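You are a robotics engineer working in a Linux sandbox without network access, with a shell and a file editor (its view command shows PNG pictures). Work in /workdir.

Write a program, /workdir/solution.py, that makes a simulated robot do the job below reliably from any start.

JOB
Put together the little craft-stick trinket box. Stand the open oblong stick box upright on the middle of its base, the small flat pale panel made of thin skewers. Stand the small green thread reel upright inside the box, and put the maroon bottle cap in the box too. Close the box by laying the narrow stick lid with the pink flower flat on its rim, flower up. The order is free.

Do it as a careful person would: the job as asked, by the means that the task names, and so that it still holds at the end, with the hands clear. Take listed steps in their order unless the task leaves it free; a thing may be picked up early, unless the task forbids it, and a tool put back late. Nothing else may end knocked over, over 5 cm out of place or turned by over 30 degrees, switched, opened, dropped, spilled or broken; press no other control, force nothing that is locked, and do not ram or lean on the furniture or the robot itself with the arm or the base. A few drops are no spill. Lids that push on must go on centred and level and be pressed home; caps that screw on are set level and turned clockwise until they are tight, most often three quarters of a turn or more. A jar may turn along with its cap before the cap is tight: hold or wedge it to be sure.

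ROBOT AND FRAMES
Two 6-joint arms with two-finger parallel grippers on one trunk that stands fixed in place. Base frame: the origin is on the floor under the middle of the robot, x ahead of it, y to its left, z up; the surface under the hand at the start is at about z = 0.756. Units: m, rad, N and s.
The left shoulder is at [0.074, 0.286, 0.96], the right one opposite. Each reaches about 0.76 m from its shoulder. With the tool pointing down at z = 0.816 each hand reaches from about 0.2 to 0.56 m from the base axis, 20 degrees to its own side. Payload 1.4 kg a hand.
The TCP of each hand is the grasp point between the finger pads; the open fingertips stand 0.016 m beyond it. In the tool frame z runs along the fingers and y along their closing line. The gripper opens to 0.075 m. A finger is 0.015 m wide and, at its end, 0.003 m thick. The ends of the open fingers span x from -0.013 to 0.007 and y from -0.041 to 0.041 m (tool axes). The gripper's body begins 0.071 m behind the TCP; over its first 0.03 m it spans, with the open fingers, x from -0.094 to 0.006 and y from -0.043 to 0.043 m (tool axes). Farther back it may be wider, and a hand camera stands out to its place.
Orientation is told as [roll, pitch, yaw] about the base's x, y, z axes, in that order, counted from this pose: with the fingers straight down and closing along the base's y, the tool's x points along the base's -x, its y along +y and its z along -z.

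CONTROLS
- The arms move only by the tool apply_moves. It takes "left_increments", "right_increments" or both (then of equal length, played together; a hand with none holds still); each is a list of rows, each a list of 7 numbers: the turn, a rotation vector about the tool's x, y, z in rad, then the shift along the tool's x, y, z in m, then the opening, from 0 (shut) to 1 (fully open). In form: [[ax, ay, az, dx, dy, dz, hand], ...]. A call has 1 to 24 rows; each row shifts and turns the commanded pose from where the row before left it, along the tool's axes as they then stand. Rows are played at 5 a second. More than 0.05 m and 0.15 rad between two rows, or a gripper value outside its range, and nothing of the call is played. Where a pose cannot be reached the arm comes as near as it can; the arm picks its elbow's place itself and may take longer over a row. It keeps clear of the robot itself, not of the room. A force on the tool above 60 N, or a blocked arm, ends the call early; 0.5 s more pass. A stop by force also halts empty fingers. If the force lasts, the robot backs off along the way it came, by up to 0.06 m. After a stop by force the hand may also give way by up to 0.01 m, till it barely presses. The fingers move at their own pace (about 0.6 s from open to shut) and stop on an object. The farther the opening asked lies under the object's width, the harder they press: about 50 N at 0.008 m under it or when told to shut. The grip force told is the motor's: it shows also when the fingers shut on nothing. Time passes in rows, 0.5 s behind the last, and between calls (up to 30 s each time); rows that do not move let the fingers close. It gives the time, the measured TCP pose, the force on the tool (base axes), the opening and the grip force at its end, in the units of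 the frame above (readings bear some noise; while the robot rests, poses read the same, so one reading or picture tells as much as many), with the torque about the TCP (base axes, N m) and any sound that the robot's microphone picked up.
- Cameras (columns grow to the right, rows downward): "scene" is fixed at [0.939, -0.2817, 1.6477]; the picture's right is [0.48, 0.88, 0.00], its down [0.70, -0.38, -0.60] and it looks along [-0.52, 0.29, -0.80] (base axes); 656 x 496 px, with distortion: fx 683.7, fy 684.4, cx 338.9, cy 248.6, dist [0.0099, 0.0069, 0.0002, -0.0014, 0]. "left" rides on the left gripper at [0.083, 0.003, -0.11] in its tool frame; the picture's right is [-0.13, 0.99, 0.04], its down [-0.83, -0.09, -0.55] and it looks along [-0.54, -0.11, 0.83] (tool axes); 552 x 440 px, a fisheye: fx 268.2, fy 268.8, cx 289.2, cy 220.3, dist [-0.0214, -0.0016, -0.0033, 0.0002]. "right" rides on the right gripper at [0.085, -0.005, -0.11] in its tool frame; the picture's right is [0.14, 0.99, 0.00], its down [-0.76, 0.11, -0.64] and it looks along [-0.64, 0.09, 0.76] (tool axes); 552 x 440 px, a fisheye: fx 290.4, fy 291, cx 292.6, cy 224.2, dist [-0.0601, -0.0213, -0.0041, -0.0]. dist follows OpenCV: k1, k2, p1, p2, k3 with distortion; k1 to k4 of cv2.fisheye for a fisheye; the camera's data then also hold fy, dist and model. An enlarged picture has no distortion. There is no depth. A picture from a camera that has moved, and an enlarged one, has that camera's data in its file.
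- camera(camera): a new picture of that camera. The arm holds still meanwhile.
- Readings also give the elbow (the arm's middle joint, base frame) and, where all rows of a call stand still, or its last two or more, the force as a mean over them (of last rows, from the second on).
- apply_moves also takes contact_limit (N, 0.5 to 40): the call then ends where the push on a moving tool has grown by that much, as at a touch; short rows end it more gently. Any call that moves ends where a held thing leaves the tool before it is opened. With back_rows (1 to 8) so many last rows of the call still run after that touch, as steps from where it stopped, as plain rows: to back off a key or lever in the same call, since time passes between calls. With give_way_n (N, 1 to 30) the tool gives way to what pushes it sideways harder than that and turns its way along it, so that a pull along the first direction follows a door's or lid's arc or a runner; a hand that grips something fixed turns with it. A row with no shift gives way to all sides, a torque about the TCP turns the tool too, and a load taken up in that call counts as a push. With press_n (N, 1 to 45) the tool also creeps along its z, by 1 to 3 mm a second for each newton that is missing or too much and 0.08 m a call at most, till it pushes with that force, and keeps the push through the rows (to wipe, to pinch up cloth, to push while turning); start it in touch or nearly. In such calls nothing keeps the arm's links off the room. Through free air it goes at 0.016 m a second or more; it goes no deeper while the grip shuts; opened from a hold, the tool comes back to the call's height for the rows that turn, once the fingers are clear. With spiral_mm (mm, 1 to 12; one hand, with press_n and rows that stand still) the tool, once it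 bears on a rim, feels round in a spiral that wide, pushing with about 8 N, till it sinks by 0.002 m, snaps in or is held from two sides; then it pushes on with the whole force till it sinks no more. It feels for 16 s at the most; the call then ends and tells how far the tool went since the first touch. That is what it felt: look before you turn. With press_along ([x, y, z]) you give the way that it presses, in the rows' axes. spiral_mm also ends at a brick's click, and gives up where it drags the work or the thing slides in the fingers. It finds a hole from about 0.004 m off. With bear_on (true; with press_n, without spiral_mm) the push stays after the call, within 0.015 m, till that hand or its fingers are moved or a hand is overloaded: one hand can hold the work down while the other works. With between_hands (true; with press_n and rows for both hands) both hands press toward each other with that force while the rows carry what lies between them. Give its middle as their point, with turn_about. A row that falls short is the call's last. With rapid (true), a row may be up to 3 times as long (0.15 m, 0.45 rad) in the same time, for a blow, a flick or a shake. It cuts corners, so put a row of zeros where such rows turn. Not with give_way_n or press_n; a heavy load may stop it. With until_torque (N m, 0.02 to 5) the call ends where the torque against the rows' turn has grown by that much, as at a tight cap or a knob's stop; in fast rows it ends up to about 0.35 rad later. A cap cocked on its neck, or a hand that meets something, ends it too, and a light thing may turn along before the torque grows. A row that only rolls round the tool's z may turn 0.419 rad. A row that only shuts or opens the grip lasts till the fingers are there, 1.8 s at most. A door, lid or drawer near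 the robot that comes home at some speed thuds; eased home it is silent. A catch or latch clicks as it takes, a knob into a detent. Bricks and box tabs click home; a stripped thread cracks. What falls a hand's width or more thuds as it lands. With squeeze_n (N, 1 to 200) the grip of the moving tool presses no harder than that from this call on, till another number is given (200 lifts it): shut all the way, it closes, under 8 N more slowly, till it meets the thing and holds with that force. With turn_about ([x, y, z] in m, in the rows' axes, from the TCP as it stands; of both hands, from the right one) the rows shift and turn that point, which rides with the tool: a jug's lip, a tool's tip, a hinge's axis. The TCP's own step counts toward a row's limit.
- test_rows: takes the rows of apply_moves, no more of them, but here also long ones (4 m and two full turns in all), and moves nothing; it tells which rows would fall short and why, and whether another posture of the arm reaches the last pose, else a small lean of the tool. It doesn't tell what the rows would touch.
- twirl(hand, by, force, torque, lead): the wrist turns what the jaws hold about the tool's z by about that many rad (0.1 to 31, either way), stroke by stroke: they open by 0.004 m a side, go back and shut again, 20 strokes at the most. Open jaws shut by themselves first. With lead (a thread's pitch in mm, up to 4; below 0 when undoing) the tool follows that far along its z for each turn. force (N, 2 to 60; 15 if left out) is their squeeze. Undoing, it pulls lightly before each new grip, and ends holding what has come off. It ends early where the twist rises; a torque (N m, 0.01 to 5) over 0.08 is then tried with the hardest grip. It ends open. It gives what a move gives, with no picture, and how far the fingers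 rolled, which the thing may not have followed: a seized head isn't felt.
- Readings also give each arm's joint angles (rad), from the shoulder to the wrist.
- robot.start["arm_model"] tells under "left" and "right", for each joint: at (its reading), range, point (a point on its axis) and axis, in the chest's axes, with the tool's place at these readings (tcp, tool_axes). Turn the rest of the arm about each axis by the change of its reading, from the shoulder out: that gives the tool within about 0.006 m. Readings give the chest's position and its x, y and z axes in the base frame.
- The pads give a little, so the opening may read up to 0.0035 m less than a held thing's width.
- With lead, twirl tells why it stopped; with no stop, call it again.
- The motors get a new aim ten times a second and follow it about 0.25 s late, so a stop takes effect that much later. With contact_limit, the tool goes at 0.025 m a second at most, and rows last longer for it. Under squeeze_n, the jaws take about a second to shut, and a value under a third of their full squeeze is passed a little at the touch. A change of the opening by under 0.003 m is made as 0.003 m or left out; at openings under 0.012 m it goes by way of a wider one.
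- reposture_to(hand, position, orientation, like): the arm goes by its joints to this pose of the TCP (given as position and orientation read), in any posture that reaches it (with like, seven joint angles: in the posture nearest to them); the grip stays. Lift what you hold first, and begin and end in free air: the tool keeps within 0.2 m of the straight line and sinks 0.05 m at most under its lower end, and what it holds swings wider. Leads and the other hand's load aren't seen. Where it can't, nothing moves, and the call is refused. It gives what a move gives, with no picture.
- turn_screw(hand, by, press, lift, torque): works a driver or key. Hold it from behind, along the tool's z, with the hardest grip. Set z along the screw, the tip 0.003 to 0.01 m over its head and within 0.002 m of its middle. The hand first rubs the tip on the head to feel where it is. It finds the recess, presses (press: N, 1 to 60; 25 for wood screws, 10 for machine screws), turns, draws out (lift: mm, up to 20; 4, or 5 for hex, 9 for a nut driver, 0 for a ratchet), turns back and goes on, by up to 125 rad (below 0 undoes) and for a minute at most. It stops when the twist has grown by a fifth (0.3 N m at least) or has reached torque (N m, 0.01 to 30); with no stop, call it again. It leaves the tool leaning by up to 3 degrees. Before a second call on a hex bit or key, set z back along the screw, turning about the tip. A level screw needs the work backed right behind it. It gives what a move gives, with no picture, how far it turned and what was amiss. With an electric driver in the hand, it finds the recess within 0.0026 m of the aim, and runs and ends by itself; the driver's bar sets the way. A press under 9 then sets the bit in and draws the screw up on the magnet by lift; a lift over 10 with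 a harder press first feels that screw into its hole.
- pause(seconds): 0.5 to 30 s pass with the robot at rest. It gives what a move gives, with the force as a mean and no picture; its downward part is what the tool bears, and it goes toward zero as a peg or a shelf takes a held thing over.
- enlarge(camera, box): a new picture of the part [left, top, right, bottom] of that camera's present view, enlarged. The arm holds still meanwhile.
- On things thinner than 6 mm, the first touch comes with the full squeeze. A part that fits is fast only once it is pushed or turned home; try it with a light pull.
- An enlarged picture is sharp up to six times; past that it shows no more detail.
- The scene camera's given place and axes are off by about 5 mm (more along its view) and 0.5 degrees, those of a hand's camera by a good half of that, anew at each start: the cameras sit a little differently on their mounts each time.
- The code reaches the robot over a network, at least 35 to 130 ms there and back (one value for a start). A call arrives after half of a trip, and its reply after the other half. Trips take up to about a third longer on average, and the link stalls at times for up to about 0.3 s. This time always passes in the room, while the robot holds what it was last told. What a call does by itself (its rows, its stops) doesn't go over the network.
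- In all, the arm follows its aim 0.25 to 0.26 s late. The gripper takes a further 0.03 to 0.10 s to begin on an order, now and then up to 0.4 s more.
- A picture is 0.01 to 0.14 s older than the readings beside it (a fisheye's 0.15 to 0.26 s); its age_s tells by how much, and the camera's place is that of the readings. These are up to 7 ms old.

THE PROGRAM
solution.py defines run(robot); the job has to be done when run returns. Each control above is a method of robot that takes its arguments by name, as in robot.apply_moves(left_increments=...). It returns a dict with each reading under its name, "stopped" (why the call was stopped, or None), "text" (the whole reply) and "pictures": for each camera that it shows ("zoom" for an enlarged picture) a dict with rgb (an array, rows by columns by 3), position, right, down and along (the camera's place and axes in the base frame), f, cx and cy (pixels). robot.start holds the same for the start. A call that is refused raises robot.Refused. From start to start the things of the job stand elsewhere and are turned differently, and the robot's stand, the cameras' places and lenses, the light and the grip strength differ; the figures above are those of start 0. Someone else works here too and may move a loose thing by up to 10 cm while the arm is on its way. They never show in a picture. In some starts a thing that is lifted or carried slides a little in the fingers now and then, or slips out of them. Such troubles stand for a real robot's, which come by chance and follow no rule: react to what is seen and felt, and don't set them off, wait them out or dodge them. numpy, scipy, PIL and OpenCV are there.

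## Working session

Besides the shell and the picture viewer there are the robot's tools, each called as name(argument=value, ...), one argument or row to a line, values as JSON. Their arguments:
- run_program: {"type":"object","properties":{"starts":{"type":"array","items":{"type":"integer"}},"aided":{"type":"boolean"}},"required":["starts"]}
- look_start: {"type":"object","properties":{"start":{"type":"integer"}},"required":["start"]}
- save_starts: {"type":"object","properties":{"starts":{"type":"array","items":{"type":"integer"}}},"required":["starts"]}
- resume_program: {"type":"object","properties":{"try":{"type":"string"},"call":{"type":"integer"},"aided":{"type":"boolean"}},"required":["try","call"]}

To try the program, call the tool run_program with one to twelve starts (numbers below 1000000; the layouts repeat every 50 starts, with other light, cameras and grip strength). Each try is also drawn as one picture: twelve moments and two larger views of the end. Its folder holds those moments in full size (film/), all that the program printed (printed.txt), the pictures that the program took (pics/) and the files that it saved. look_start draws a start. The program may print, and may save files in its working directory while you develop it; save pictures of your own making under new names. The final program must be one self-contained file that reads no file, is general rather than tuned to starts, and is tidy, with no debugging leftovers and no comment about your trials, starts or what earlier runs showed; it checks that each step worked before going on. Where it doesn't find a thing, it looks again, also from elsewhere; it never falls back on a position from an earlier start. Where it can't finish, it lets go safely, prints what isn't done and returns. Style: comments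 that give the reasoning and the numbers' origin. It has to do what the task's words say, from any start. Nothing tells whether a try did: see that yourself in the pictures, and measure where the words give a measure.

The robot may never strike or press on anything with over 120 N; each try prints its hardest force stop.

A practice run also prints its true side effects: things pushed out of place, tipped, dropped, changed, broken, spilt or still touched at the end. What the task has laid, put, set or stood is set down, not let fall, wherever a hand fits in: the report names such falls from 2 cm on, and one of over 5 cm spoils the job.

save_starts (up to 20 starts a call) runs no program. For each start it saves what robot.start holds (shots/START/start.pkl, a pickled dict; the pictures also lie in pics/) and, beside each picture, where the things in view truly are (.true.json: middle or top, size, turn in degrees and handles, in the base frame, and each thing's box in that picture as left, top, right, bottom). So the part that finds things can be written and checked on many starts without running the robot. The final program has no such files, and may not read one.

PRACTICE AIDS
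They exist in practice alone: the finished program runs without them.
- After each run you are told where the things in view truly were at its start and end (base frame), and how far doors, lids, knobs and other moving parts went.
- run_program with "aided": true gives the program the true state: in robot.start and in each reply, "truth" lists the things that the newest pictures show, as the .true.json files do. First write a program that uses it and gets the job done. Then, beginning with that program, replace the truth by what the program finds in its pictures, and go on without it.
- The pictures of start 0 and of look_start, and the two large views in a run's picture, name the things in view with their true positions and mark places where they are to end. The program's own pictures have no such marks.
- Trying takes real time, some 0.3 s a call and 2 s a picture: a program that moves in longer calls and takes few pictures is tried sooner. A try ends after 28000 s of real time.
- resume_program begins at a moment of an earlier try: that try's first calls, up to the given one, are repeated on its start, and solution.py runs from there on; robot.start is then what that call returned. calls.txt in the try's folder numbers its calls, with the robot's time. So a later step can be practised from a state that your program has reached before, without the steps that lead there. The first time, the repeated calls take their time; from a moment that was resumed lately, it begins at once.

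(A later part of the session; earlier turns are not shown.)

```bash
cd /workdir && cat src/e_plan.py
```

```text
# ---------------------------------------------------------------- ways to hold and to put each thing

TABLE_LEVEL = 0.76  # within 1 cm; the hands' cameras tell the rest
NEVER = 1000.0
TURNS = np.arange(0, 360, 15) * DEG
LEANS = np.arange(0, 51, 10) * DEG
# Firm enough for things of 3 to 30 g, and far from denting them (N).
SQUEEZE = {BOX: 25, LID: 18, REEL: 15, FALLEN_REEL: 15, CAP: 12}
# How much the fingers open to let go; in the box there is little room for it.
RELEASE = {BOX: 9 * MM, LID: 12 * MM, REEL: 4 * MM, FALLEN_REEL: 16 * MM, CAP: 7 * MM}


class Grip:
    """The hand's pose in the thing's frame, the gap to come with, the width held, and a cost."""

    def __init__(self, kind, point, yaw, lean, gap, width, cost):
        self.kind, self.hand = kind, hand_pose(np.array(point) * MM, yaw, lean)
        self.tip, self.gap, self.width = point[2] * MM, gap * MM, width * MM
        # The more the hand leans, the less well its camera sees the table.
        self.cost = cost + 2 * ramp(abs(lean), 0.3, 0.9) ** 2


def box_grips():
    """By one wall, with the fingertips clear of what is inside, or across the whole box."""
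    grips = []
    for a, b in sides(list((np.array(BOX_OUTSIDE) + BOX_INSIDE) / 2)):
        yaw, long = np.arctan2(*(b - a)[::-1]), np.linalg.norm(b - a) > 70
        for share in (0.3, 0.5, 0.7) if long else (0.5,):
            grips += [Grip("wall", (*(a + share * (b - a)), 33), yaw + back, lean, 24, 8.7, 0.5 + abs(share - 0.5))
                      for back in (0, np.pi) for lean in LEANS]
    return grips + [Grip("across", (x, 0, 28), back, lean, 75, 65.2 + 0.115 * x, abs(x) / 50)
                    for x in (-25, 0) for back in (0, np.pi) for lean in LEANS]


def lid_grips():
    """By the flower, like a knob, or by the plate's long edges. The flower slopes across the
    lid, so it holds only while the fingers close within 40 degrees of the lid's length. At the
    edges the fingertips are on the table, as near to the heavy end as they can be without
    touching the flower, which begins at x = 12 and is 28 high."""
    grips = []
    for lean in LEANS:
        grips += [Grip("flower", (*FLOWER, 8), (side + off) * DEG, lean, 56, 36, 1.5 * (off / 40) ** 2)
                  for side in (90, 270) for off in (0, -20, 20, -40, 40)]
        for yaw, spill in ((0, 7 + 28 * np.tan(max(42 * DEG - lean, 0))), (np.pi, 5 + 28 * np.tan(lean))):
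            for x in sorted({min(10 - spill, -4), -30}):
                grips.append(Grip("edges", (x, 0, 0), yaw, lean, 58, 40.3 + 0.11 * x, 0.5 - x / 40 + 2 * lean))
    return grips


def fallen_reel_grips():
    """Round its middle, so that a change of lean tips it up, or by the top of its flanges."""
    leans = np.arange(-30, 41, 10) * DEG
    return ([Grip("round", (0, 0, 12), back, lean, gap, 30, cost)
             for back in (0, np.pi) for lean in leans for gap, cost in ((48, 0), (35, 3))]
            + [Grip("flanges", (0, 0, 23), side * DEG, lean, gap, 19.5, cost)
               for side in (90, 270) for lean in leans for gap, cost in ((34, 0), (26, 1))])


GRIPS = {
    BOX: box_grips(),
    LID: lid_grips(),
    FALLEN_REEL: fallen_reel_grips(),
    # The box is too narrow for whole fingers, so the reel is held by its top 7 mm (with a narrow
    # gap to take it from the box), and the cap by its wall unless it lies upside down.
    REEL: [Grip("round", (0, 0, 13), 0, lean, gap, 31.5, cost) for lean in LEANS for gap, cost in ((48, 0), (38, 2))],
    CAP: [Grip("wall", (0, side * 16.5, 3), 0, lean, 16, 3.3, 0) for lean in LEANS for side in (-1, 1)]
    + [Grip("round", (0, 0, 6), 0, lean, 50, 34, 2) for lean in LEANS],
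}


def crowding(hands, gap, give=0.0):
    """Cost of hand poses (in the box's frame) by the room left between the fingers and the
    walls. With `give`, fingers may nudge the light box aside by that much."""
    points = carried(hands, finger_points(gap, range(0, 48, 2)))
    room = -(points @ BOX_WELL[:, :3].T + BOX_WELL[:, 3]).max(-1)
    room = np.where(points[..., 2] < BOX_TOP * MM, room, 1).min(-1)
    return ramp(room, 4 * MM, 0) ** 2 + 2 * (1 - room / (1.2 * MM)).clip(0) + NEVER * (room < -give)


class Goal:
    """Where a thing is to go: a choice of poses, with costs, in the frame of what it is put on."""

    def __init__(self, base, poses, costs=0.0, inside=False):
        self.base, self.poses, self.costs, self.inside = base, np.array(poses), np.zeros(len(poses)) + costs, inside

    def costs_with(self, hand, gap, give=0.0):
        """Cost of each pose with the hand at this pose in the thing's frame."""
        return self.costs + (crowding(self.poses @ hand, gap, give) if self.inside else 0)


def in_box(x, most):
    """On the floor, or some mm over it where the fingers could not open any lower."""
    choices = [(yaw, up) for yaw in range(0, 360, 10) for up in range(0, most + 1, 3)]
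    return Goal(BOX, [flat(x * MM, 0, (BOX_FLOOR + up) * MM, yaw * DEG) for yaw, up in choices],
                [up / 6 + (up / 9) ** 2 for _, up in choices], inside=True)


def lengthwise(base, height, offs, costs, reversed_cost):
    return Goal(base, [flat(0, 0, height * MM, (end + off) * DEG) for end in (0, 180) for off in offs],
                np.r_[costs, np.add(costs, reversed_cost)])


# The box is 77 long inside: the cap (35) goes in the narrow end and the reel (32) in the wide one,
# where the fingers fit beside it. The box's feet only just fit on the panel and the lid only rests
# on the short rim sticks, so both go lengthwise; a few degrees off are allowed where reach is short.
GOALS = {
    CAP: in_box(-19.5, 30),
    REEL: in_box(19.5, 15),
    BOX: lengthwise(PANEL, PANEL_TOP, (0, -4, 4, -7, 7), (0, 0.8, 0.8, 2.5, 2.5), 0),
    LID: lengthwise(BOX, BOX_SEAT, (0, -4, 4), (0, 1.5, 1.5), 0.5),
}
LEVEL = 4 * DEG  # what tilts more than this does not lie flat


def skew(thing, base):
    return abs(wrap(yaw_of(thing) - yaw_of(base), np.pi))


def stands_on(box, panel, ease=1.0):
    """The box's feet are all on the panel while it is within 1 cm of the middle and 14 degrees of lengthwise."""
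    return apart(box, panel) < ease * 8 * MM and skew(box, panel) < ease * 11 * DEG and tilt_of(box) < LEVEL


def closes(lid, box, ease=1.0):
    """The lid overlaps each short rim stick by 11 mm, so within 7 to 9 mm of the middle it lies safely."""
    return apart(lid, box) < ease * 7 * MM and skew(lid, box) < ease * 10 * DEG and tilt_of(lid) < 1.5 * LEVEL


def over(thing, place, point):
    """Whether a point lies over the thing's footprint."""
    faces = thing.solids[0]
    return bool((faces[:, :3] @ np.r_[apply(inv(place), point)[:2], MM] + faces[:, 3] < 0).all())


# ---------------------------------------------------------------- the table

class Ground:
    """How high things stand on the table, from one scene picture. What is not paper is taken as
    an obstacle: narrow ones are low, like the peg; wide ones reach as high as the picture allows."""

    CELL, CORNER, SHAPE = 4 * MM, np.array([0.25, -0.7]), (160, 350)

    def __init__(self, picture, places):
        self.places, self.cache = dict(places), {}
        grid = np.dstack([np.indices(self.SHAPE).transpose(1, 2, 0) * self.CELL + self.CORNER,
                          np.full(self.SHAPE, TABLE_LEVEL)])

        def covered(height):
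            pixels = picture.project(apply(inv(picture.pose), grid + UP * height))
            return ~picture.shows(pixels, 0) | (sample(picture.maps["paper"], pixels) < 0.5)

        foot = covered(0)
        for thing, place in places.items():
            for faces in thing.solids:
                foot &= ~hidden(apply(inv(place), picture.pose[:3, 3]), apply(inv(place), grid), faces, 8 * MM)
        narrow, wide = (cv2.morphologyEx(foot.astype(np.uint8), cv2.MORPH_OPEN, disc) > 0
                        for disc in (np.ones((2, 2)), self.disc(14 * MM)))
        # What shows before a good stretch of paper has begun is the floor, not something on the table.
        wide &= np.cumsum(~foot, axis=0) * self.CELL > 0.15
        self.clutter = np.where(narrow, 15 * MM, 0).astype(np.float32)
        for height in np.arange(20, 110, 10) * MM:
            self.clutter[wide] = height
            wide &= covered(height)

    def update(self, thing, place):
        self.places[thing], self.cache = place, {}

    def disc(self, radius):
        size = 2 * round(radius / self.CELL) + 1
        return cv2.getStructuringElement(cv2.MORPH_ELLIPSE, (size, size))

    def height_at(self, points, margin, without):
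        """The highest obstacle within `margin` of each point."""
        if (margin, without) not in self.cache:
            heights = self.clutter.copy()
            for thing, place in self.places.items():
                for part in thing.body if thing not in without else ():
                    corners = apply(place, part)
                    cells = ((corners[:, :2] - self.CORNER) / self.CELL).round().astype(np.int32)
                    patch = cv2.fillConvexPoly(np.zeros_like(heights), cv2.convexHull(cells[:, ::-1].copy()), 1.0)
                    heights = np.maximum(heights, patch * np.float32(corners[:, 2].max() - TABLE_LEVEL))
            self.cache[margin, without] = cv2.dilate(heights, self.disc(margin))
        cells = ((points[..., :2] - self.CORNER) / self.CELL).round().astype(int).clip(0, np.array(self.SHAPE) - 1)
        return self.cache[margin, without][cells[..., 0], cells[..., 1]]

    def overlap(self, hands, points, margin, without):
        """How far the hand (`points`, tool axes) would have to rise to pass over all obstacles."""
        spots = carried(hands, points)
        heights = self.height_at(spots, margin, without)
        return np.where(heights > 0, heights + TABLE_LEVEL - spots[..., 2], -1).max(-1)

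    def free_spots(self, thing, known):
        """Places with room for the thing, with a cost for tight ones. Pale floor looks like
        paper, so they keep between and behind points that are `known` to be on the table."""
        edges = ConvexHull(np.vstack([known, known + (0.1, 0)])).equations
        points = np.mgrid[0.3:0.7:0.02, -0.4:0.4:0.02].reshape(2, -1).T
        points = points[(points @ edges[:, :2].T + edges[:, 2]).max(1) < -15 * MM]
        spots = np.array([flat(*point, TABLE_LEVEL, yaw) for point in points for yaw in TURNS]).reshape(-1, 4, 4)
        cover = carried(spots, thing.footprint)
        beyond = (cover[..., :2] @ edges[:, :2].T + edges[:, 2]).max((1, 2))
        cost = 4 * ramp(beyond, 0, 25 * MM) ** 2 + NEVER * (beyond > 25 * MM)
        for margin, price in ((12, NEVER), (20, 3), (28, 1), (44, 0.3)):
            cost += price * (self.height_at(cover, margin * MM, (thing,)).max(1) > 0)
        return spots[cost < NEVER], cost[cost < NEVER]

    def stances(self, arm, hands, gap, without):
        """Cost of working at these hand poses, by the arm's stretch and the room round the hand."""
        # Palm and camera keep off the table, and the fingers close along a level line.
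        lowest = (hands[..., 2, :3] @ hand_points(gap)[-9:].T).min(-1) + hands[..., 2, 3] - TABLE_LEVEL
        cost = arm.strain(hands) + 8 * ramp(lowest, 32 * MM, 12 * MM) ** 2
        cost += NEVER * ((lowest < 12 * MM) | (np.abs(hands[..., 2, 1]) > 0.5))
        able = cost < NEVER
        for margin, price in ((4, 10), (12, 2), (24, 0.5)):
            overlap = self.overlap(hands[able], hand_points(gap), margin * MM, without)
            cost[able] += price * ramp(overlap, -6 * MM, 6 * MM)
        return cost


# ---------------------------------------------------------------- choosing the next move

Move = namedtuple("Move", "cost thing arm grip place goal")


class Planner:
    """Chooses arm, grip and place by their costs. A thing that no one grip can take to its
    goal is first set down where another grip or the other hand can."""

    HANDLING = 2.5  # the cost of one more pick and put

    def __init__(self, arms, ground, places, known, failures):
        self.arms, self.ground, self.places, self.known, self.failures = arms, ground, places, known, failures

    def handling(self, thing):
        """Costs as [arm, grip] of a pick and put. A move that has failed is soon varied, and a
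        kind of grip that has failed is given up after two tries."""
        return np.array([[self.HANDLING + grip.cost + 0.4 * self.failures[arm, grip] ** 2
                          + 6 * self.failures[thing, grip.kind] ** 2 for grip in GRIPS[thing]] for arm in self.arms])

    def holding(self, thing, places, without=()):
        """Costs as [place, arm, grip] of holding the thing at the places."""
        return np.stack([np.stack([self.ground.stances(arm, places @ grip.hand, grip.gap, (thing, *without))
                                   for grip in GRIPS[thing]], -1) for arm in self.arms], 1)

    def putting(self, thing, places, goal):
        """Costs as [place, arm, grip] of the thing's best pose on a base that stands at the places."""
        cost = np.full((len(places), len(self.arms), len(GRIPS[thing])), NEVER)
        for k, grip in enumerate(GRIPS[thing]):
            gap = grip.width + RELEASE[thing]
            own = goal.costs_with(grip.hand, gap)
            best = [p for p in np.argsort(own)[:20] if own[p] < NEVER]
            for a, arm in enumerate(self.arms if best else ()):
                hands = places[:, None] @ (goal.poses[best] @ grip.hand)
                cost[:, a, k] = (self.ground.stances(arm, hands, gap, (thing, goal.base)) + own[best]).min(1)
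        return cost

    def taking(self, thing):
        """The ways the thing may count as turned where it is, and the costs of taking it there."""
        place, box = self.places[thing], self.places[BOX]
        places = np.array([place] if thing.spin else [place @ flat(0, 0, 0, yaw) for yaw in TURNS])
        on_box = thing is not BOX and over(BOX, box, place[:3, 3])
        cost = self.holding(thing, places, (BOX,) * on_box) + self.handling(thing)
        for k, grip in enumerate(GRIPS[thing] if on_box else ()):
            cost[:, :, k] += crowding(inv(box) @ places @ grip.hand, grip.gap, 8 * MM)[:, None]
        return places, cost

    def finishing(self, thing):
        return self.putting(thing, self.places[GOALS[thing].base][None], GOALS[thing])[0]

    def stopovers(self, thing, start):
        """Free spots with their [spot, arm, grip] costs of getting there and of leaving again."""
        spots, tight = self.ground.free_spots(thing, self.known)
        stance = leave = self.holding(thing, spots)
        if not thing.spin:
            same = (np.abs(spots[:, None, :2, 3] - spots[:, :2, 3]) < MM).all(-1)
            leave = np.array([stance[row].min(0) for row in same]).reshape(stance.shape)
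        return spots, start + stance + tight[:, None, None], leave + self.handling(thing)

    def choose(self, thing, places, source, options):
        total, costs, goal = min(options, key=lambda option: option[0])
        a, k = np.unravel_index(costs.argmin(), costs.shape)
        return Move(total, thing, self.arms[a], GRIPS[thing][k], places[source[:, a, k].argmin()], goal)

    def move(self, thing, aside=False):
        """The best move toward the thing's goal or, with `aside`, out of the way."""
        places, source = self.taking(thing)
        start, end = source.min(0), self.finishing(thing)
        options = [((start + end).min() + NEVER * aside, start + end, GOALS[thing])]
        if options[0][0] > 2 * self.HANDLING + start.min():
            spots, there, leave = self.stopovers(thing, start)
            totals = there.min((1, 2), initial=NEVER) + (leave + end).min((1, 2), initial=NEVER)
            options += [(totals[s], there[s], Goal(None, spots[s:s + 1])) for s in np.argsort(totals)[:1]]
        return self.choose(thing, places, source, options)

    def move_to_stand_up(self):
        """A fallen reel is set down on the edge of one flange, tipped so far (over 32 degrees)
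        that it comes to stand. Where there is no room for that grip it is first laid down elsewhere."""
        places, source = self.taking(FALLEN_REEL)
        spots, tight = self.ground.free_spots(FALLEN_REEL, self.known)
        tight = 2 * tight + 3 * np.linalg.norm(spots[:, :2, 3] - places[0, :2, 3], axis=1)
        few, options = np.argsort(tight)[:1000], [(NEVER, source[0], None)]
        for angle, extra in ((0, 2 * self.HANDLING), (-60, 0), (60, 0), (-50, 1.5), (50, 1.5)):
            tipped = pose(R=turn((0, angle * DEG, 0))) @ pose(-UP * 16 * MM)
            ends = spots[few] @ raised(tipped, -apply(tipped, FALLEN_REEL.corners)[:, 2].min())
            there = source[0] + self.holding(FALLEN_REEL, ends) + tight[few, None, None] + extra
            options += [(cost.min(), cost, Goal(None, [end])) for cost, end in zip(there, ends)]
        return self.choose(FALLEN_REEL, places, source, options)

    def move_to_fill(self, things):
        """The next move toward having these things in the box. Fingers fit in it only at a few
        angles, so the box is first taken to wherever filling it and going on is easiest."""
        starts = {thing: self.taking(thing)[1].min(0) for thing in things}

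        def via(start, end):
            direct = (start + end).min((-1, -2))
            return np.minimum(direct, start.min((-1, -2)) + 2 * self.HANDLING + end.min((-1, -2)))

        def filling(boxes):
            return sum(via(starts[thing], self.putting(thing, boxes, GOALS[thing])) for thing in things)

        places, source = self.taking(BOX)
        end, panel = self.finishing(BOX), self.places[PANEL]
        stay = filling(places)[0] + (0 if stands_on(places[0], panel) else via(source[0], end))
        options = [(NEVER, source[0], None)]
        if stay > (len(things) + 1) * self.HANDLING and all(start.min() < NEVER for start in starts.values()):
            spots, there, leave = self.stopovers(BOX, source[0])
            few = np.argsort(there.min((1, 2), initial=NEVER) + via(leave, end))[:600]
            totals = there[few].min((1, 2), initial=NEVER) + via(leave[few], end) + filling(spots[few])
            options += [(total, there[s], Goal(None, spots[s:s + 1])) for total, s in zip(totals, few)]
            if not any(apart(self.places[thing], panel) < PANEL.radius for thing in things):
                for seat, extra in zip(GOALS[BOX].poses, GOALS[BOX].costs):
                    there = source[0] + self.putting(BOX, panel[None], Goal(PANEL, [seat], extra))[0]
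                    options.append((there.min() + filling((panel @ seat)[None])[0], there, Goal(PANEL, [seat])))
        best = self.choose(BOX, places, source, options)
        note("fill plan: stay", round(stay, 1), "move", round(best.cost, 1))
        return best if best.cost < min(stay - 1, NEVER) else self.move(things[0])
```

```bash
cd /workdir && sed -n 1,300p src/f_job.py
```

```text
# ---------------------------------------------------------------- recognising a thing

# Shares of an outline that lie on edges: the right pose gives 0.65 or more, a wrong one under 0.45.
# A plain circle fits more easily: 0.75 or more where it is right, up to 0.55 on other things.
LEAST_FIT, SURE_FIT = {BOX: 0.5, PANEL: 0.5, LID: 0.5, REEL: 0.62, FALLEN_REEL: 0.6, CAP: 0.58}, 0.8
HALF_TURN = flat(0, 0, 0, np.pi)

# A pose to try, the covariance of its error, and by how much its fit must be better to count.
Trial = namedtuple("Trial", "place doubt handicap")


def doubt_of(thing, sideways, upward, tilt, yaw):
    doubt = spread(sideways, sideways, upward, 0, 0, yaw if thing.spin else 1e-4)
    doubt[3:5, 3:5] = tilt
    return doubt


def lying(thing, guesses, upward, tilt, may_slant=True):
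    """Trials for a thing near these guesses: it lies level (as well as the covariance `tilt`
    knows that) or aslant on something, which is far less likely unless the guess is aslant."""
    guesses = [guess @ end for guess in guesses for end in [pose()] + [HALF_TURN] * (thing is BOX)]
    level = doubt_of(thing, 12 * MM, upward, tilt, 6 * DEG)
    aslant = doubt_of(thing, 12 * MM, max(upward, 5 * MM), spread(8 * DEG, 8 * DEG), 6 * DEG)
    return ([Trial(levelled(guess), level, 0) for guess in guesses]
            + [Trial(guess, aslant, 0.15 if tilt_of(guess) < LEVEL else 0.02) for guess in guesses if may_slant])


def recognise(camera, view, thing, trials, blockers, on_paper):
    """The trial that fits an enlarged picture best, with the pose and covariance found, or None."""
    found, pictures, outline = None, [], thing.outline if on_paper else thing.marks
    best = LEAST_FIT[thing] - 0.13 * (thing is CAP and not on_paper)  # deep in the box's shadow
    for guess, doubt, handicap in trials:
        picture = next((picture for spot, picture in pictures if np.linalg.norm(spot - guess[:3, 3]) < 10 * MM), None)
        if picture is None:
            picture = camera.close_up(apply(view @ guess, thing.corners), 18 * MM)
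            pictures.append((guess[:3, 3], picture))
        place, after, share = fit(picture, outline, view, guess, doubt, blockers)
        note("  fit", thing.name, handicap, round(share, 2), step_to(guess, place) / np.repeat([MM, DEG], 3), picture=picture, items=[(outline, view @ place)], blockers=blockers, trial=(thing.name, view, guess, doubt, place))
        if share - handicap > best and abs(place[2, 3] - guess[2, 3]) < 3.5 * np.sqrt(doubt[2, 2]) + MM:
            best, found = share - handicap, Trial(place, after, handicap)
        if best > SURE_FIT - handicap:
            break
    return found


def is_low(place):
    """Whether a thing is on the table rather than on the box."""
    return place[2, 3] < TABLE_LEVEL + 28 * MM


def settled(thing, place):
    """Whether a thing (at this pose in the box's frame) is in the box as it should be. The cap
    has to leave the reel its room."""
    if thing is REEL:
        return tilt_of(place) < 2 * LEVEL and place[2, 3] < (BOX_FLOOR + 6) * MM
    return place[0, 3] < -14 * MM and place[2, 3] < (BOX_FLOOR + 12) * MM


# ---------------------------------------------------------------- the job

class Job:
    """Works in rounds: look at the table, choose one move, make it. So each move is checked by
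    the next look, and whatever went wrong in it is simply what the next round starts from.
    `places` are as the scene camera sees them; each arm has its own small `bias` from that."""

    def __init__(self, robot):
        self.arms = [Arm(robot, "left"), Arm(robot, "right")]
        self.scene = Camera(robot, "scene")
        self.places, self.surveyed, self.last_seen, self.contents = {}, {}, {}, {}
        self.failures, self.seatings = Counter(), Counter()
        self.put_in, self.lid_carried, self.ground, self.known = set(), False, None, np.zeros((0, 2))

    # -- the view from the scene camera

    def park(self, arm):
        """Beside its shoulder the arm is out of the other's way and of the scene camera's view."""
        yaw = np.sign(arm.shoulder[1]) * 65 * DEG
        goal = hand_pose(arm.shoulder + turn(UP * yaw) @ [0.29, 0, 0], yaw, 0)
        if np.linalg.norm(arm.read[:3, 3] - goal[:3, 3]) < 0.03:
            return
        low = TABLE_LEVEL + 95 * MM - apply(arm.tool, TIP)[2]
        if low > 0:
            arm.rise(*np.linspace(0, low, int(low / (12 * MM)) + 2)[1:])
        path = arm.route(arm.tool, goal, 35 * MM)
        floor = np.minimum(arm.tool[2, 3] + np.arange(len(path)) * 30 * MM, goal[2, 3])
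        arm.glide([arm.within_reach(raised(T, max(0, z - T[2, 3]))) for T, z in zip(path, floor)])

    def make_way_for(self, arm):
        for other in self.arms:
            if other is not arm:
                self.park(other)

    def perches(self):
        """How a lid that has been carried may rest on the box: level on the rim, with an end or
        a side sunk in down to the contents, or leaning on it from the table."""
        rests = ((BOX_SEAT, 0, 0), (34, 0, -17), (37, 0, 13), (38, 22, 0), (38, -22, 0), (24, 0, 33), (24, 0, -33))
        return [raised(levelled(self.last_seen[BOX]), height * MM) @ pose(R=turn((roll * DEG, pitch * DEG, 0)))
                for height, roll, pitch in rests if self.lid_carried]

    def trials_from_afar(self, picture, thing, rest, extent, blockers):
        """Most things are just where the fixed camera last saw them; else they are searched for."""
        view = inv(picture.pose)
        if thing in self.surveyed and is_low(self.surveyed[thing]) == is_low(rest):
            yield Trial(self.surveyed[thing], doubt_of(thing, MM / 2, MM / 2, spread(1e-4, 1e-4), DEG / 2), -0.1)
        guesses = [place for _, place in search(picture, thing, view, rest, extent, blockers, is_low(rest))]
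        if thing in self.last_seen and thing.spin and is_low(self.last_seen[thing]) == is_low(rest):
            guesses.insert(0, self.last_seen[thing])
        guesses = [guess for guess in guesses if thing.outline.in_view(view @ guess, blockers).mean() > 0.2]
        yield from lying(thing, guesses, 10 * MM, spread(DEG / 2, DEG / 2), thing in (BOX, LID))

    def survey(self):
        """Finds all things that the scene camera can see; what lies on top is found first, and
        what it hides is tried a second time."""
        for arm in self.arms:
            self.park(arm)
        picture, found = self.scene.whole(), {}
        view, eye = inv(picture.pose), picture.pose[:3, 3]
        table = flat(0.49, 0, TABLE_LEVEL), (0.25, 0.52)  # the part that the arms reach
        on_box = [(LID, rest, (0.11, 0.11)) for rest in self.perches()]
        others = [(thing, *table) for thing in (BOX, PANEL, REEL, CAP, LID, BOX, FALLEN_REEL)]
        for thing, rest, extent in on_box[:1] + [(LID, *table)] + on_box[1:] + others:
            if thing in found or thing is FALLEN_REEL and (REEL in found or REEL in self.contents):
                continue
            # From afar a thing's distance is unsure, so what may hide it is drawn 2 % nearer.
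            blockers = [(view @ pose(0.02 * (eye - place[:3, 3])) @ place, faces)
                        for other, place in found.items() if other is not PANEL for faces in other.solids]
            trials = self.trials_from_afar(picture, thing, rest, extent, blockers)
            best = recognise(self.scene, view, thing, trials, blockers, is_low(rest))
            if best:
                found[thing] = best.place if best.handicap else levelled(best.place)
        self.surveyed, self.places = found, self.stacked(found, eye)
        self.ground = Ground(picture, self.places)
        if not len(self.known):
            self.known = np.vstack([self.known] + [apply(place, thing.corners)[:, :2] for thing, place in self.places.items()])
        self.last_seen.update(self.places)
        note("survey", places=self.places)

    @staticmethod
    def stacked(found, eye):
        """Puts each thing where its ray from the camera meets the level of what it lies on."""
        def on(level, thing):
            sunk = (thing.corners @ found[thing][2, :3]).min()
            ray = found[thing][:3, 3] - eye
            return pose(eye + ray * (level - sunk - eye[2]) / ray[2], found[thing][:3, :3])

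        places = {}
        for thing in [thing for thing in (PANEL, BOX, LID, REEL, FALLEN_REEL, CAP) if thing in found]:
            options = [on(TABLE_LEVEL, thing)]
            for base, top in ((PANEL, PANEL_TOP), (BOX, BOX_SEAT)):
                if base in places:
                    place = on(places[base][2, 3] + top * MM + (thing.corners @ found[thing][2, :3]).min(), thing)
                    options += [place] if over(base, places[base], place[:3, 3]) else []
            places[thing] = options[-1]
        return places

    # -- the view from a hand

    def sight(self, arm, thing, guess, reach=0.0, walls=()):
        """Where a thing near the guess is for this arm, or None. With `reach` it is searched for
        that far round. `walls` are the solids about a thing in the box, whose floor tells its height."""
        view, tilt, on_paper = arm.view @ inv(arm.tool), arm.tilt_doubt(), is_low(pose(-arm.bias) @ guess) and not walls
        blockers = arm.blockers() + [(view @ place, faces) for place, faces in walls]
        # Between two looks from near by, only the gears' play of 3 or 4 mm changes where it seems to be.
        trials = [Trial(guess, doubt_of(thing, 3 * MM, 1.5 * MM, tilt, 2 * DEG), 0)]
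        if reach:
            picture = arm.camera.whole()
            spots = search(picture, thing, view, guess, (reach, reach), blockers, on_paper)
            spots.sort(key=lambda spot: 0.2 * apart(spot[1], guess) / reach - spot[0])
            note("  search", thing.name, [(round(float(s), 2), ((g - guess)[:2, 3] / MM).round().tolist()) for s, g in spots], picture=picture)
            upward = (2 if walls else 4 if arm.bias_known else 10) * MM
            trials = lying(thing, [place for _, place in spots] + [guess], upward, tilt)
        best = recognise(arm.camera, view, thing, trials, blockers, on_paper)
        if not best:
            return None
        place = best.place
        if not best.handicap and (reach or tilt_of(guess) < DEG):
            in_hand = inv(arm.tool) @ place
            if thing not in (CAP, FALLEN_REEL) and not walls and arm.share_in_view(thing, place, arm.tool) > 0.5:
                arm.learn_tilt(turn_of(place[:3, :3] @ turn(-UP * yaw_of(place)))[:2], best.doubt[3:5, 3:5])
            place = levelled(arm.tool @ in_hand)
        # Of the poses that look alike, the one nearest to the guess keeps the chosen grip valid.
        turned = wrap(yaw_of(guess) - yaw_of(place))
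        note("look", thing.name, round(arm.share_in_view(thing, place, arm.tool), 2), truth=(arm, thing, place))
        return place @ flat(0, 0, 0, thing.spin * round(turned / thing.spin) if thing.spin else turned)

    def find(self, arm, thing):
        """A first look at a thing. It searches 12 cm round, since things get moved. Returns the
        pose (or None) and whether the thing is farther off than the errors of arm and camera explain."""
        guess = pose(arm.bias) @ self.places[thing]
        seen = self.sight(arm, thing, guess, 0.12)
        if seen is None:
            return None, True
        shift = seen[:3, 3] - guess[:3, 3]
        moved = (apart(seen, guess) > (24 if arm.bias_known else 34) * MM
                 or abs(wrap(yaw_of(seen) - yaw_of(guess))) > 12 * DEG)
        arm.bias = arm.bias + (np.r_[shift[:2].clip(-4 * MM, 4 * MM), shift[2]] if moved else shift)
        arm.bias_known |= not moved
        # Most of the bias is the scene camera's, so it is the best guess for the other arm too.
        for other in self.arms:
            other.bias = other.bias if other.bias_known else arm.bias
        note("  bias", arm.side, arm.bias / MM, "shift", shift / MM, moved)
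        return seen, moved

    def follow(self, arm, thing, seen):
        """A fresh look at a thing that the hand is near; where too little of it shows, the last one holds."""
        fresh = self.sight(arm, thing, seen)
        if fresh is None and arm.share_in_view(thing, seen, arm.tool) > 0.5:
            fresh = self.sight(arm, thing, seen, 20 * MM)
            if fresh is None:
                raise Trouble(f"the {thing.name} is no longer there")
        return seen if fresh is None else fresh

    def check_hold(self, arm, needed=True, walls=(), first=False):
        """Makes sure that the thing is still in the fingers, and finds how it sits there. Mostly
        that is as the first look showed, and is then kept, since edges behind it would draw it
        off bit by bit. But it may have slid along the pads or swung about the line between them."""
        thing = arm.load
        self.last_seen[thing] = pose(-arm.bias) @ levelled(arm.tool @ arm.held)
        if not arm.holds():
            raise Trouble(f"the {thing.name} slipped out")
        slides = [pose((x * MM, 0, z * MM)) for x, z in ((0, 8), (-8, 4), (8, 4), (0, 16))]
        swings = [pose(TIP / 2, turn((0, angle * DEG, 0))) @ pose(-TIP / 2) for angle in (-12, 12, -25, 25)]
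        loose = spread(4 * MM, 1.5 * MM, 4 * MM, 2 * DEG, 5 * DEG, 2 * DEG)
        trials = [Trial(arm.held, spread(*(1.5 if first else 0.3) * np.repeat([MM, DEG], 3)), -0.12)]
        trials += [Trial(change @ arm.held, loose, 0.1) for change in [pose()] + (slides + swings) * needed]
        blockers = arm.blockers(with_load=False) + [(arm.view @ inv(arm.tool) @ place, faces) for place, faces in walls]
        over_box = apart(self.last_seen[thing], self.last_seen[BOX]) < 2 * BOX.radius and not is_low(self.last_seen[thing])
        best = recognise(arm.camera, arm.view, thing, trials, blockers, not (thing is LID and over_box))
        if not best and needed:
            raise Trouble(f"the {thing.name} has shifted in the fingers")
        if best and (first or best.handicap > 0):
            arm.held = best.place
        note("hold", thing.name, round(arm.gap / MM, 1), best and best.handicap, truth=(arm, thing, arm.tool @ arm.held))

    def look_down_on(self, place, turned_from=()):
        """Brings a hand's camera as steeply over the place as reach allows, if it can with a
        heading other than those given, and returns its arm."""
        hands = np.array([hand_pose(place[:3, 3] + turn(UP * yaw) @ (beyond, 0, up), yaw, lean) for yaw in TURNS
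                          for lean in LEANS for beyond in (0, 0.03, 0.06, 0.09) for up in (0.085, 0.12, 0.16)])
        rim = apply(levelled(place), np.array(ring((0, 0), 50, BOX_TOP, 12)) * MM)
        stale = [sum(3 * (abs(wrap(heading(hand) - yaw)) < 50 * DEG) for yaw in turned_from) for hand in hands]
        options = []
        for arm in self.arms:
            rays, lens = (hands @ inv(arm.view))[:, :3, 3] - place[:3, 3], arm.camera.lens
            framed = lens.shows(lens.project(carried(arm.view @ np.linalg.inv(hands), rim)), 20).mean(-1)
            cost = self.ground.stances(arm, hands, FULL_GAP, ()) + stale + 15 * (1 - framed)
            cost += 6 * np.hypot(*rays.T[:2]) / rays[:, 2] + 10 * rays[:, 2]
            options.append((cost.min(), arm, hands[cost.argmin()]))
        cost, arm, hand = min(options, key=lambda option: option[0])
        if cost >= NEVER:
            return None
        self.make_way_for(arm)
        arm.opening = 1.0
        self.travel(arm, pose(arm.bias) @ hand, ())
        arm.calibrate()
        return arm

    def walls(self, box):
        """The solids of a box at this pose and of what is in it."""
        things = [(box @ place, faces) for thing, place in self.contents.items() for faces in thing.solids]
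        return things + [(box, faces) for faces in BOX_WALLS]

    def inspect(self):
        """Looks into the box, from up to three sides, for what was put there or is not on the table."""
        before, self.contents, headings = self.contents, {}, []
        outside = [thing for thing, place in self.places.items() if not over(BOX, self.places[BOX], place[:3, 3])]
        wanted = [thing for thing in (REEL, CAP) if thing in self.put_in or not set(forms(thing)) & set(outside)]
        while wanted and len(headings) < 3:
            arm = self.look_down_on(self.places[BOX], headings)
            if not arm:
                break
            headings.append(heading(arm.tool))
            box, moved = self.find(arm, BOX)
            if moved:
                self.contents = before
                raise Trouble("the box is not where it was")
            for thing, form in [(thing, form) for thing in wanted for form in forms(thing)]:
                seen = self.sight(arm, form, box @ pose(UP * BOX_FLOOR * MM), 0.03, self.walls(box)) if thing in wanted else None
                if seen is not None and over(BOX, box, seen[:3, 3]):
                    self.contents[form] = inv(box) @ seen
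                    wanted.remove(thing)
                    note("inside", form.name, self.contents[form][:3, 3] / MM, round(tilt_of(self.contents[form]) / DEG), inbox=thing)
        # A cap that was seen in the box before, and is not on the table, is hidden by the reel.
        if wanted == [CAP] and self.contents and CAP in before and CAP not in outside:
            self.contents[CAP] = before[CAP]
        self.places.update({thing: self.places[BOX] @ place for thing, place in self.contents.items()})
        self.put_in = set(self.contents)

    def require(self, thing):
        """What the scene camera does not show is searched for with the hands' cameras: first
        where it last was, then over the part of the table that the arms reach."""
        if set(forms(thing)) & set(self.places):
            return
        points = [self.last_seen[thing][:2, 3]] if thing in self.last_seen else []
        points += [(x, y) for y in (0, 0.2, -0.2, 0.38, -0.38) for x in (0.53, 0.38)]
        for rest in self.perches() * (thing is LID) + [flat(x, y, TABLE_LEVEL) for x, y in points]:
            arm = self.look_down_on(flat(*rest[:2, 3], TABLE_LEVEL))
            for form in forms(thing) if arm else ():
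                seen = self.sight(arm, form, pose(arm.bias) @ rest, 0.14)
                if seen is not None:
```

```bash
cd /workdir && sed -n 300,600p src/f_job.py; cat dev/build.sh dev/dbg.py dev/wrap.py
```

```text
                if seen is not None:
                    self.places[form] = self.last_seen[form] = pose(-arm.bias) @ seen
                    self.ground.update(form, self.places[form])
                    return
        raise Stuck(f"the {thing.name} is not to be found")

    # -- moving about

    def headroom(self, arm, hands, without):
        """How far hand and load have to rise from these poses to pass 12 mm over all that is near."""
        points = hand_points(max(arm.gap, arm.opening * FULL_GAP))
        if arm.load:
            points = np.vstack([points, apply(arm.held, arm.load.footprint)])
        return (self.ground.overlap(pose(-arm.bias) @ np.array(hands), points, 16 * MM, without) + 12 * MM).clip(0)

    def travel(self, arm, goal, without, land=True):
        """Takes the hand to the goal, passing over what stands in between; a load stays as low as it can."""
        path = arm.route(arm.tool, goal, 10 * MM)
        steps = np.arange(len(path))
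        lift = (self.headroom(arm, path, without) - 6 * MM * np.abs(steps[:, None] - steps)).max(1)
        path = [arm.within_reach(raised(T, up)) for T, up in zip(path, lift)]
        arm.glide(path[:-1:2 if arm.load else 3] + path[-1:] + [arm.within_reach(goal)] * land)

    def lower(self, arm, aim, end, tight, tolerance):
        """Lowers the hand in short steps until it is `end` over the pose that `aim` gives anew
        for each height, or until it stalls. Below the height `tight` it goes on only while it
        is lined up within the tolerance. Returns the height that is left."""
        height, asked, stalls, entered = tight + 1, 0.0, 0, False
        for count in range(50):
            goal, before = aim(height), height
            miss = step_to(arm.tool @ arm.centre(), goal @ arm.centre())
            height = -miss[2]
            off = max(np.linalg.norm(miss[:2]) / tolerance, np.linalg.norm(miss[3:]) / (3 * DEG)) / (1 + count / 25)
            if apart(arm.within_reach(raised(goal, min(height, tight))), goal) > 2 * tolerance:
                raise Trouble(f"that is too far for the {arm.side} arm")
            if asked > 1.5 * MM:
                stalls = stalls + 1 if before - height < 0.3 * asked else 0
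            note("  miss", miss / np.repeat([MM, DEG], 3), "press", round(arm.pressure() / MM, 1), "stalls", stalls, "lead", arm.lead() * 1e3, "margins", np.array(arm.margins(arm.read)) / (MM, DEG))
            if height < end + MM and off < 1.5 or stalls >= 3 and arm.pressure() > 3 * MM or stalls >= 5:
                return height
            if height > tight + 8 * MM:
                to = max(tight + 5 * MM, height - 20 * MM)
            elif off < 1:
                to, entered = max(end - MM, height - (6 if height > 8 * MM and not stalls else 3.5) * MM), True
            else:
                # Going up turns the shoulder back, which spoils the aim: it is done seldom and then amply.
                to = max(end, height - 0.5 * MM) if entered or height > tight - 2 * MM else tight + 12 * MM
            asked = height - to
            arm.correct(raised(goal, to))
        raise Trouble("the hand does not get lined up")

    def pick(self, move):
        arm, thing, grip = move.arm, move.thing, move.grip
        self.places[thing], arm.opening = move.place, 1.0
        self.travel(arm, raised(pose(arm.bias) @ move.place @ grip.hand, 70 * MM - grip.tip), ())
        arm.calibrate()
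        # What is in the box is mostly hidden, so the box is followed in its stead.
        inside = thing in self.contents
        guide, offset = (BOX, inv(self.places[BOX]) @ move.place) if inside else (thing, pose())
        seen, moved = self.find(arm, guide)
        if moved:
            raise Trouble(f"the {guide.name} is not where it was")
        arm.set_gap(grip.gap, squeeze_n=SQUEEZE[thing])

        def aim(height):
            nonlocal seen
            seen = self.follow(arm, guide, seen)
            return seen @ offset @ grip.hand

        # A grip at the table's level goes down until the fingertips touch.
        tight = 5 * MM + guide.height - offset[2, 3] - grip.tip
        if self.lower(arm, aim, 0 if grip.tip else -5 * MM, tight, 2.2 * MM) > 3.5 * MM:
            raise Misgrip(f"the fingers do not get down beside the {thing.name}")
        held = inv(arm.tool) @ seen @ offset
        arm.set_gap(0)
        note("  gap", arm.gap / MM, "expected", grip.width / MM)
        if abs(arm.gap - grip.width) > min(5 * MM, 0.6 * grip.width):
            arm.set_gap(grip.gap)
            raise Misgrip(f"the fingers did not get the {thing.name}")
        # Closing has drawn the thing to the middle between the fingers.
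        held[1, 3] = inv(grip.hand)[1, 3]
        arm.load, arm.grip, arm.held, arm.hold_gap = thing, grip, held, arm.gap
        self.contents.pop(thing, None)
        self.put_in.discard(thing)
        self.lid_carried |= thing is LID
        arm.rise(*np.array((3, 9, 18, 27, 36, 45) if inside else (3, 9, 18)) * MM)
        self.check_hold(arm, first=True)

    def best_seat(self, arm, goal, base):
        """The goal's pose that is best for the way in which the thing is held."""
        hand, gap = inv(arm.centre()), arm.gap + RELEASE[arm.load]
        cost = self.ground.stances(arm, base @ goal.poses @ hand, gap, (arm.load, goal.base))
        cost += goal.costs_with(hand, gap, 1.5 * MM)
        note("  seat cost", round(cost.min(), 1), goal.poses[cost.argmin()][:3, 3] / MM, round(yaw_of(goal.poses[cost.argmin()]) / DEG))
        if cost.min() >= NEVER:
            raise Trouble(f"the {arm.load.name} cannot be put there with this grip")
        return goal.poses[cost.argmin()]

    def approach(self, arm, goal):
        """Finds the base with the hand's camera, from a place near it where the load hides little of it."""
        thing, base = arm.load, goal.base
        guess = pose(arm.bias) @ self.places[base]
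        hand = guess @ self.best_seat(arm, goal, self.places[base]) @ inv(arm.centre())
        low = raised(hand, guess[2, 3] + 20 * MM - (hand @ arm.held)[2, 3])
        hands = np.array([low] + [pose(point) @ low for r in (0.03, 0.06, 0.09, 0.12) for point in ring((0, 0), r, 0, 12)])
        hands[:, 2, 3] += self.headroom(arm, hands, (thing,)) + 4 * MM
        cost = self.ground.stances(arm, pose(-arm.bias) @ hands, arm.gap, (thing,))
        cost += [8 * ramp(arm.share_in_view(base, guess, T), 0.75, 0) + 10 * apart(T, hand) + 5 * apart(T, arm.tool)
                 for T in hands]
        for _ in range(2):
            lookout = hands[cost.argmin()]
            cost += [3 * (apart(T, lookout) < 45 * MM) for T in hands]
            self.travel(arm, lookout, (thing,), land=False)
            self.check_hold(arm)
            seen, _ = self.find(arm, base)
            if seen is not None and tilt_of(seen) < LEVEL:
                self.last_seen[base] = pose(-arm.bias) @ seen
                self.ground.update(base, self.last_seen[base])
                return seen
        raise Trouble(f"the {base.name} is not where it was")

    def put(self, arm, goal):
        thing, base = arm.load, goal.base
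        seen = self.approach(arm, goal) if base else pose(arm.bias)
        seat = self.best_seat(arm, goal, pose(-arm.bias) @ seen)
        clear = 15 * MM + (base.height - seat[2, 3] if base else 5 * MM)

        def entry(height):
            # Into the box it goes 5 mm nearer to the middle, and over to its end once under the rim.
            return pose((-np.sign(seat[0, 3]) * 5 * MM * ramp(height, 16 * MM, 28 * MM) * goal.inside, 0, 0)) @ seat

        def aim(height):
            nonlocal seen
            if base:
                seen = self.follow(arm, base, seen)
            self.check_hold(arm, False, self.walls(seen) * goal.inside)
            return seen @ entry(height) @ inv(arm.centre())

        self.travel(arm, raised(seen @ entry(clear) @ inv(arm.centre()), clear), (thing,))
        self.check_hold(arm)
        # The bare table's height is felt. Fingertips beside the lid's plate stay over the rim.
        end = -25 * MM if not base else 2.5 * MM if apply(arm.tool, TIP)[2] - (arm.tool @ arm.held)[2, 3] < 4 * MM and thing is LID else 0
        left = self.lower(arm, aim, end, clear - 8 * MM, (1.5 if base is BOX else 2.5) * MM)
        note("  at seat", step_to(arm.tool @ arm.centre(), seen @ seat) / np.repeat([MM, DEG], 3), truth=(arm, thing, arm.tool @ arm.held))
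        if base and left > 7 * MM:
            arm.rise(clear / 3, 2 * clear / 3, clear)
            raise Trouble(f"something is in the way of the {thing.name}")
        self.seatings[thing] += bool(base)
        if goal.inside:
            self.put_in.add(thing)
        self.let_go(arm)

    def let_go(self, arm):
        """Fingers that cannot open are between the box's walls and would take the box along, so
        they try a little higher; for the same reason they narrow again once over the reel."""
        thing, wide = arm.load, min(arm.gap + RELEASE[arm.load], FULL_GAP)
        for _ in range(4):
            arm.set_gap(wide)
            note("  opened", arm.gap / MM, "of", wide / MM)
            if arm.gap > wide - 0.5 * MM:
                break
            arm.set_gap(0)
            arm.correct(raised(arm.tool, 3 * MM))
        else:
            arm.set_gap(wide)
        arm.load, start = None, arm.tool
        for up in (4, 9, 15):
            arm.correct(raised(start, up * MM))
        if thing is REEL:
            arm.set_gap(20 * MM)
            if arm.gap > 25 * MM:
                arm.set_gap(wide)
        for up in (24, 34):
            arm.correct(raised(start, up * MM))

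    def set_aside(self, arm):
        """Gets rid of a load that cannot go to its goal: at a free spot near by, else right here."""
        thing = arm.load
        spots, tight = self.ground.free_spots(thing, self.known)
        here = (pose(-arm.bias) @ arm.tool @ arm.held)[:2, 3]
        try:
            if not len(spots):
                raise Trouble("there is no free spot")
            self.put(arm, Goal(None, spots, tight + 10 * np.linalg.norm(spots[:, :2, 3] - here, axis=1)))
        except Trouble:
            if arm.holds():
                down = arm.within_reach(raised(arm.tool, TABLE_LEVEL + arm.bias[2] - (arm.tool @ arm.held)[2, 3]))
                self.lower(arm, lambda height: down, -25 * MM, 10 * MM, 5 * MM)
                self.let_go(arm)

    # -- what to do next

    def covered(self):
        return LID in self.places and BOX in self.places and over(BOX, self.places[BOX], self.places[LID][:3, 3])

    def ease(self, thing):
        """The limits widen by up to 30 % for a thing that has been seated again, and for a closed
        box, so that a reading near them does not undo good work over and over."""
        return 1 + 0.3 * ramp(self.seatings[thing] + 2 * (thing is BOX and self.covered()), 1, 3)

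    def box_seated(self):
        return BOX in self.places and PANEL in self.places and stands_on(self.places[BOX], self.places[PANEL], self.ease(BOX))

    def box_closed(self):
        return self.covered() and closes(self.places[LID], self.places[BOX], self.ease(LID))

    def unsettled(self):
        """What has still to be put in the box, in order. Beside a reel that stands well, the cap
        may lie as it likes, as long as it stays under the lid."""
        good = {thing for thing, place in self.contents.items() if settled(thing, place)}
        if REEL in good and CAP in self.contents and apply(self.contents[CAP], CAP.corners)[:, 2].max() < (BOX_SEAT - 3) * MM:
            return []
        return [thing for thing in (CAP, REEL) if thing not in good]

    def next_move(self):
        """The next move, or None when all is done."""
        self.require(BOX)
        self.require(PANEL)
        if self.lid_carried:
            self.require(LID)
        planner = Planner(self.arms, self.ground, self.places, self.known, self.failures)
        if self.covered():
            if not self.box_seated() or self.unsettled():
                return planner.move(LID, aside=True)
            return None if self.box_closed() else planner.move(LID)
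        if tilt_of(self.places[BOX]) > LEVEL:
            return planner.move(BOX)
        self.inspect()
        things = self.unsettled()
        for thing in things:
            self.require(thing)
        if REEL in things and REEL not in self.places:
            return planner.move_to_stand_up()
        if REEL in things and REEL in self.contents:
            return planner.move(REEL, aside=CAP in things)
        if things:
            return planner.move_to_fill(things)
        if not self.box_seated():
            return planner.move(BOX)
        self.require(LID)
        return planner.move(LID)

    def round(self):
        """Returns whether the job is done."""
        self.survey()
        move = self.next_move()
        if move is None:
            return True
        note("MOVE", move.thing.name, "to", move.goal.base.name if move.goal.base else move.goal.poses[0][:2, 3] * 100, move.arm.side, "lean", round((np.pi - tilt_of(move.grip.hand)) / DEG), "gap", move.grip.gap, "cost", round(move.cost, 1), move.grip.hand[:3, 3] / MM)
        if move.cost >= NEVER:
            raise Stuck(f"no hand can take the {move.thing.name} where it belongs")
        self.make_way_for(move.arm)
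        try:
            self.pick(move)
            self.put(move.arm, move.goal)
        except Trouble as trouble:
            self.failures[move.arm, move.grip] += 1
            self.failures[move.thing, move.grip.kind] += isinstance(trouble, Misgrip)
            if move.arm.load:
                move.arm.set_gap(0)
                if move.arm.holds():
                    self.set_aside(move.arm)
            raise
        return False

    def report(self):
        """Prints what is not done."""
        if not self.box_seated():
            print("Not done: the box does not stand on the middle of its base.")
        for thing in self.unsettled():
            print(f"Not done: the {thing.name} is not in its place in the box.")
        if not self.box_closed():
            print("Not done: the lid does not lie flat on the box.")


def run(robot):
    job = Job(robot)
    # A job takes four to seven moves; the other rounds are for mishaps.
    for _ in range(20):
        try:
            if job.round():
                print("The trinket box is put together.")
                return
        except Trouble as trouble:
            print(f"Looking again, since {trouble}.")
        except (Stuck, robot.Refused) as reason:
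            print(f"Giving up, since {reason}.")
            break
    job.survey()
    job.report()
#!/bin/bash
cd /workdir
cat src/[a-y]_*.py > solution.py
if [ "$1" = final ]; then sed -i '/^ *note(/d' solution.py; else cat dev/dbg.py $1 dev/wrap.py >> solution.py; fi
python -m py_compile solution.py
np.set_printoptions(linewidth=200,suppress=True,precision=1)
TN={'stick box':('box',flat(.0016,-.0022,0,3*DEG)),'skewer panel':('panel',flat(-.0006,0,0,86.5*DEG)),'flower lid':('lid',flat(-.001,-.003,0,-6*DEG)),'green thread reel':('reel',np.eye(4)),'maroon bottle cap':('cap',np.eye(4)),'clamping peg':('peg',np.eye(4))}
def truths(L):
    return {TN[t['name']][0]:flat(*t['centre'][:2],t['foot_top_z'][0],t['yaw']*DEG)@TN[t['name']][1] for t in L if 'centre' in t and t['name'] in TN}
def overlay(pic,items,blockers=(),im=None):
    im=pic.data['rgb'].copy() if im is None else im
    for outline,M in items:
        e=Edges(pic,outline,M,1.2*MM,blockers);r=e.misfit(M)
        for p,o,w,rr in zip(pic.project(apply(M,e.points)),e.visible,e.weight,r):
            if o: cv2.circle(im,tuple(int(v) for v in p*8),12,(0,0,255) if w>0.5 and abs(rr)<max(0.6*MM,e.pixel) else (255,0,0),-1,cv2.LINE_AA,3)
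    return im
def sheet(ims,path,cols=4,size=(480,480)):
    ims=[cv2.resize(i,size,interpolation=cv2.INTER_AREA) for i in ims];ims+=[ims[0]*0]*(-len(ims)%cols)
    cv2.imwrite(path,np.vstack([np.hstack(ims[i:i+cols]) for i in range(0,len(ims),cols)])[...,::-1])
def note(*a,**k):
    if not os.environ.get('QUIET'): print(*a)
THINGS = BOX, PANEL, LID, REEL, CAP
import pickle,os,json,time
LOG=dict(n=0,truth={},calls=0,ims=[],robot=None,clock=0,lines=[])
def note(*a,picture=None,items=(),blockers=(),truth=None,places=None,inbox=None,trial=None):
    if places is not None:
        for t,p in places.items(): note('survey',t.name,truth=(None,t,p))
        return
    if inbox is not None and inbox.name in LOG['truth']: a=a+('true',(inv(LOG['truth']['box'])@LOG['truth'][inbox.name])[:3,3]*1e3)
    s=' '.join(str(x) for x in a)
    if picture is not None:
        LOG['n']+=1;s+=f' #{LOG["n"]}'
        if trial: LOG.setdefault('fits',{})[LOG['n']]=dict(data={k:v for k,v in picture.data.items() if k!='rgb'},trial=trial,blockers=blockers,args=a,truth=dict(LOG['truth']))
        cv2.imwrite(f'v{LOG["n"]:03d}.jpg',overlay(picture,items,blockers)[...,::-1],[cv2.IMWRITE_JPEG_QUALITY,80])
    if truth is not None and truth[1].name in LOG['truth']:
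        arm,th,P=truth;t=LOG['truth'][th.name];s+=f' | true {t[:3,3]*1e3} yaw {yaw_of(t)/DEG:.0f} tilt {LOG.get("tilt",{}).get(th.name)} err {(P[:3,3]-t[:3,3])*1e3} esttilt {tilt_of(P)/DEG:.1f}'
    LOG['lines'].append(f'[{LOG["calls"]} {LOG["clock"]:.0f}s] '+s)
class Spy:
    def __init__(s,robot): s.r=robot;s.start=robot.start;s.Refused=robot.Refused;s.see(robot.start)
    def see(s,r):
        if r.get('truth'):
            LOG['truth'].update(truths(r['truth']));LOG.setdefault('tilt',{}).update({TN[t['name']][0]:t.get('tilt') for t in r['truth'] if t['name'] in TN and 'centre' in t})
        LOG['clock']=r.get('clock',LOG['clock'])
    def __getattr__(s,name):
        def call(**k):
            r=getattr(s.r,name)(**k);LOG['calls']+=1;s.see(r)
            for p in r.get('pictures',{}).values(): p['call']=LOG['calls'];p['cam']=k.get('camera')
            if name=='apply_moves' and ('short' in r['text'] or r['stopped'] or 'sound' in r['text'].lower()): note('TEXT',r['text'].split('\n')[0][:300],[l for l in r['text'].split('\n') if 'sound' in l.lower()])
            return r
        return call
_run=run
_print=print
def print(*a):
    note('PRINT',*a)
    if not str(a[0]).startswith('Looking'): _print(*a)
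def run(robot):
    try: _run(Spy(robot))
    except SystemExit: note('EXIT')
    except Exception:
        import traceback;print('CRASH',' / '.join(traceback.format_exc().split('\n')[-5:]))
    finally: open('log.txt','w').write('\n'.join(LOG['lines'])+'\n');pickle.dump(LOG.get('fits'),open('fits.pkl','wb'))
```

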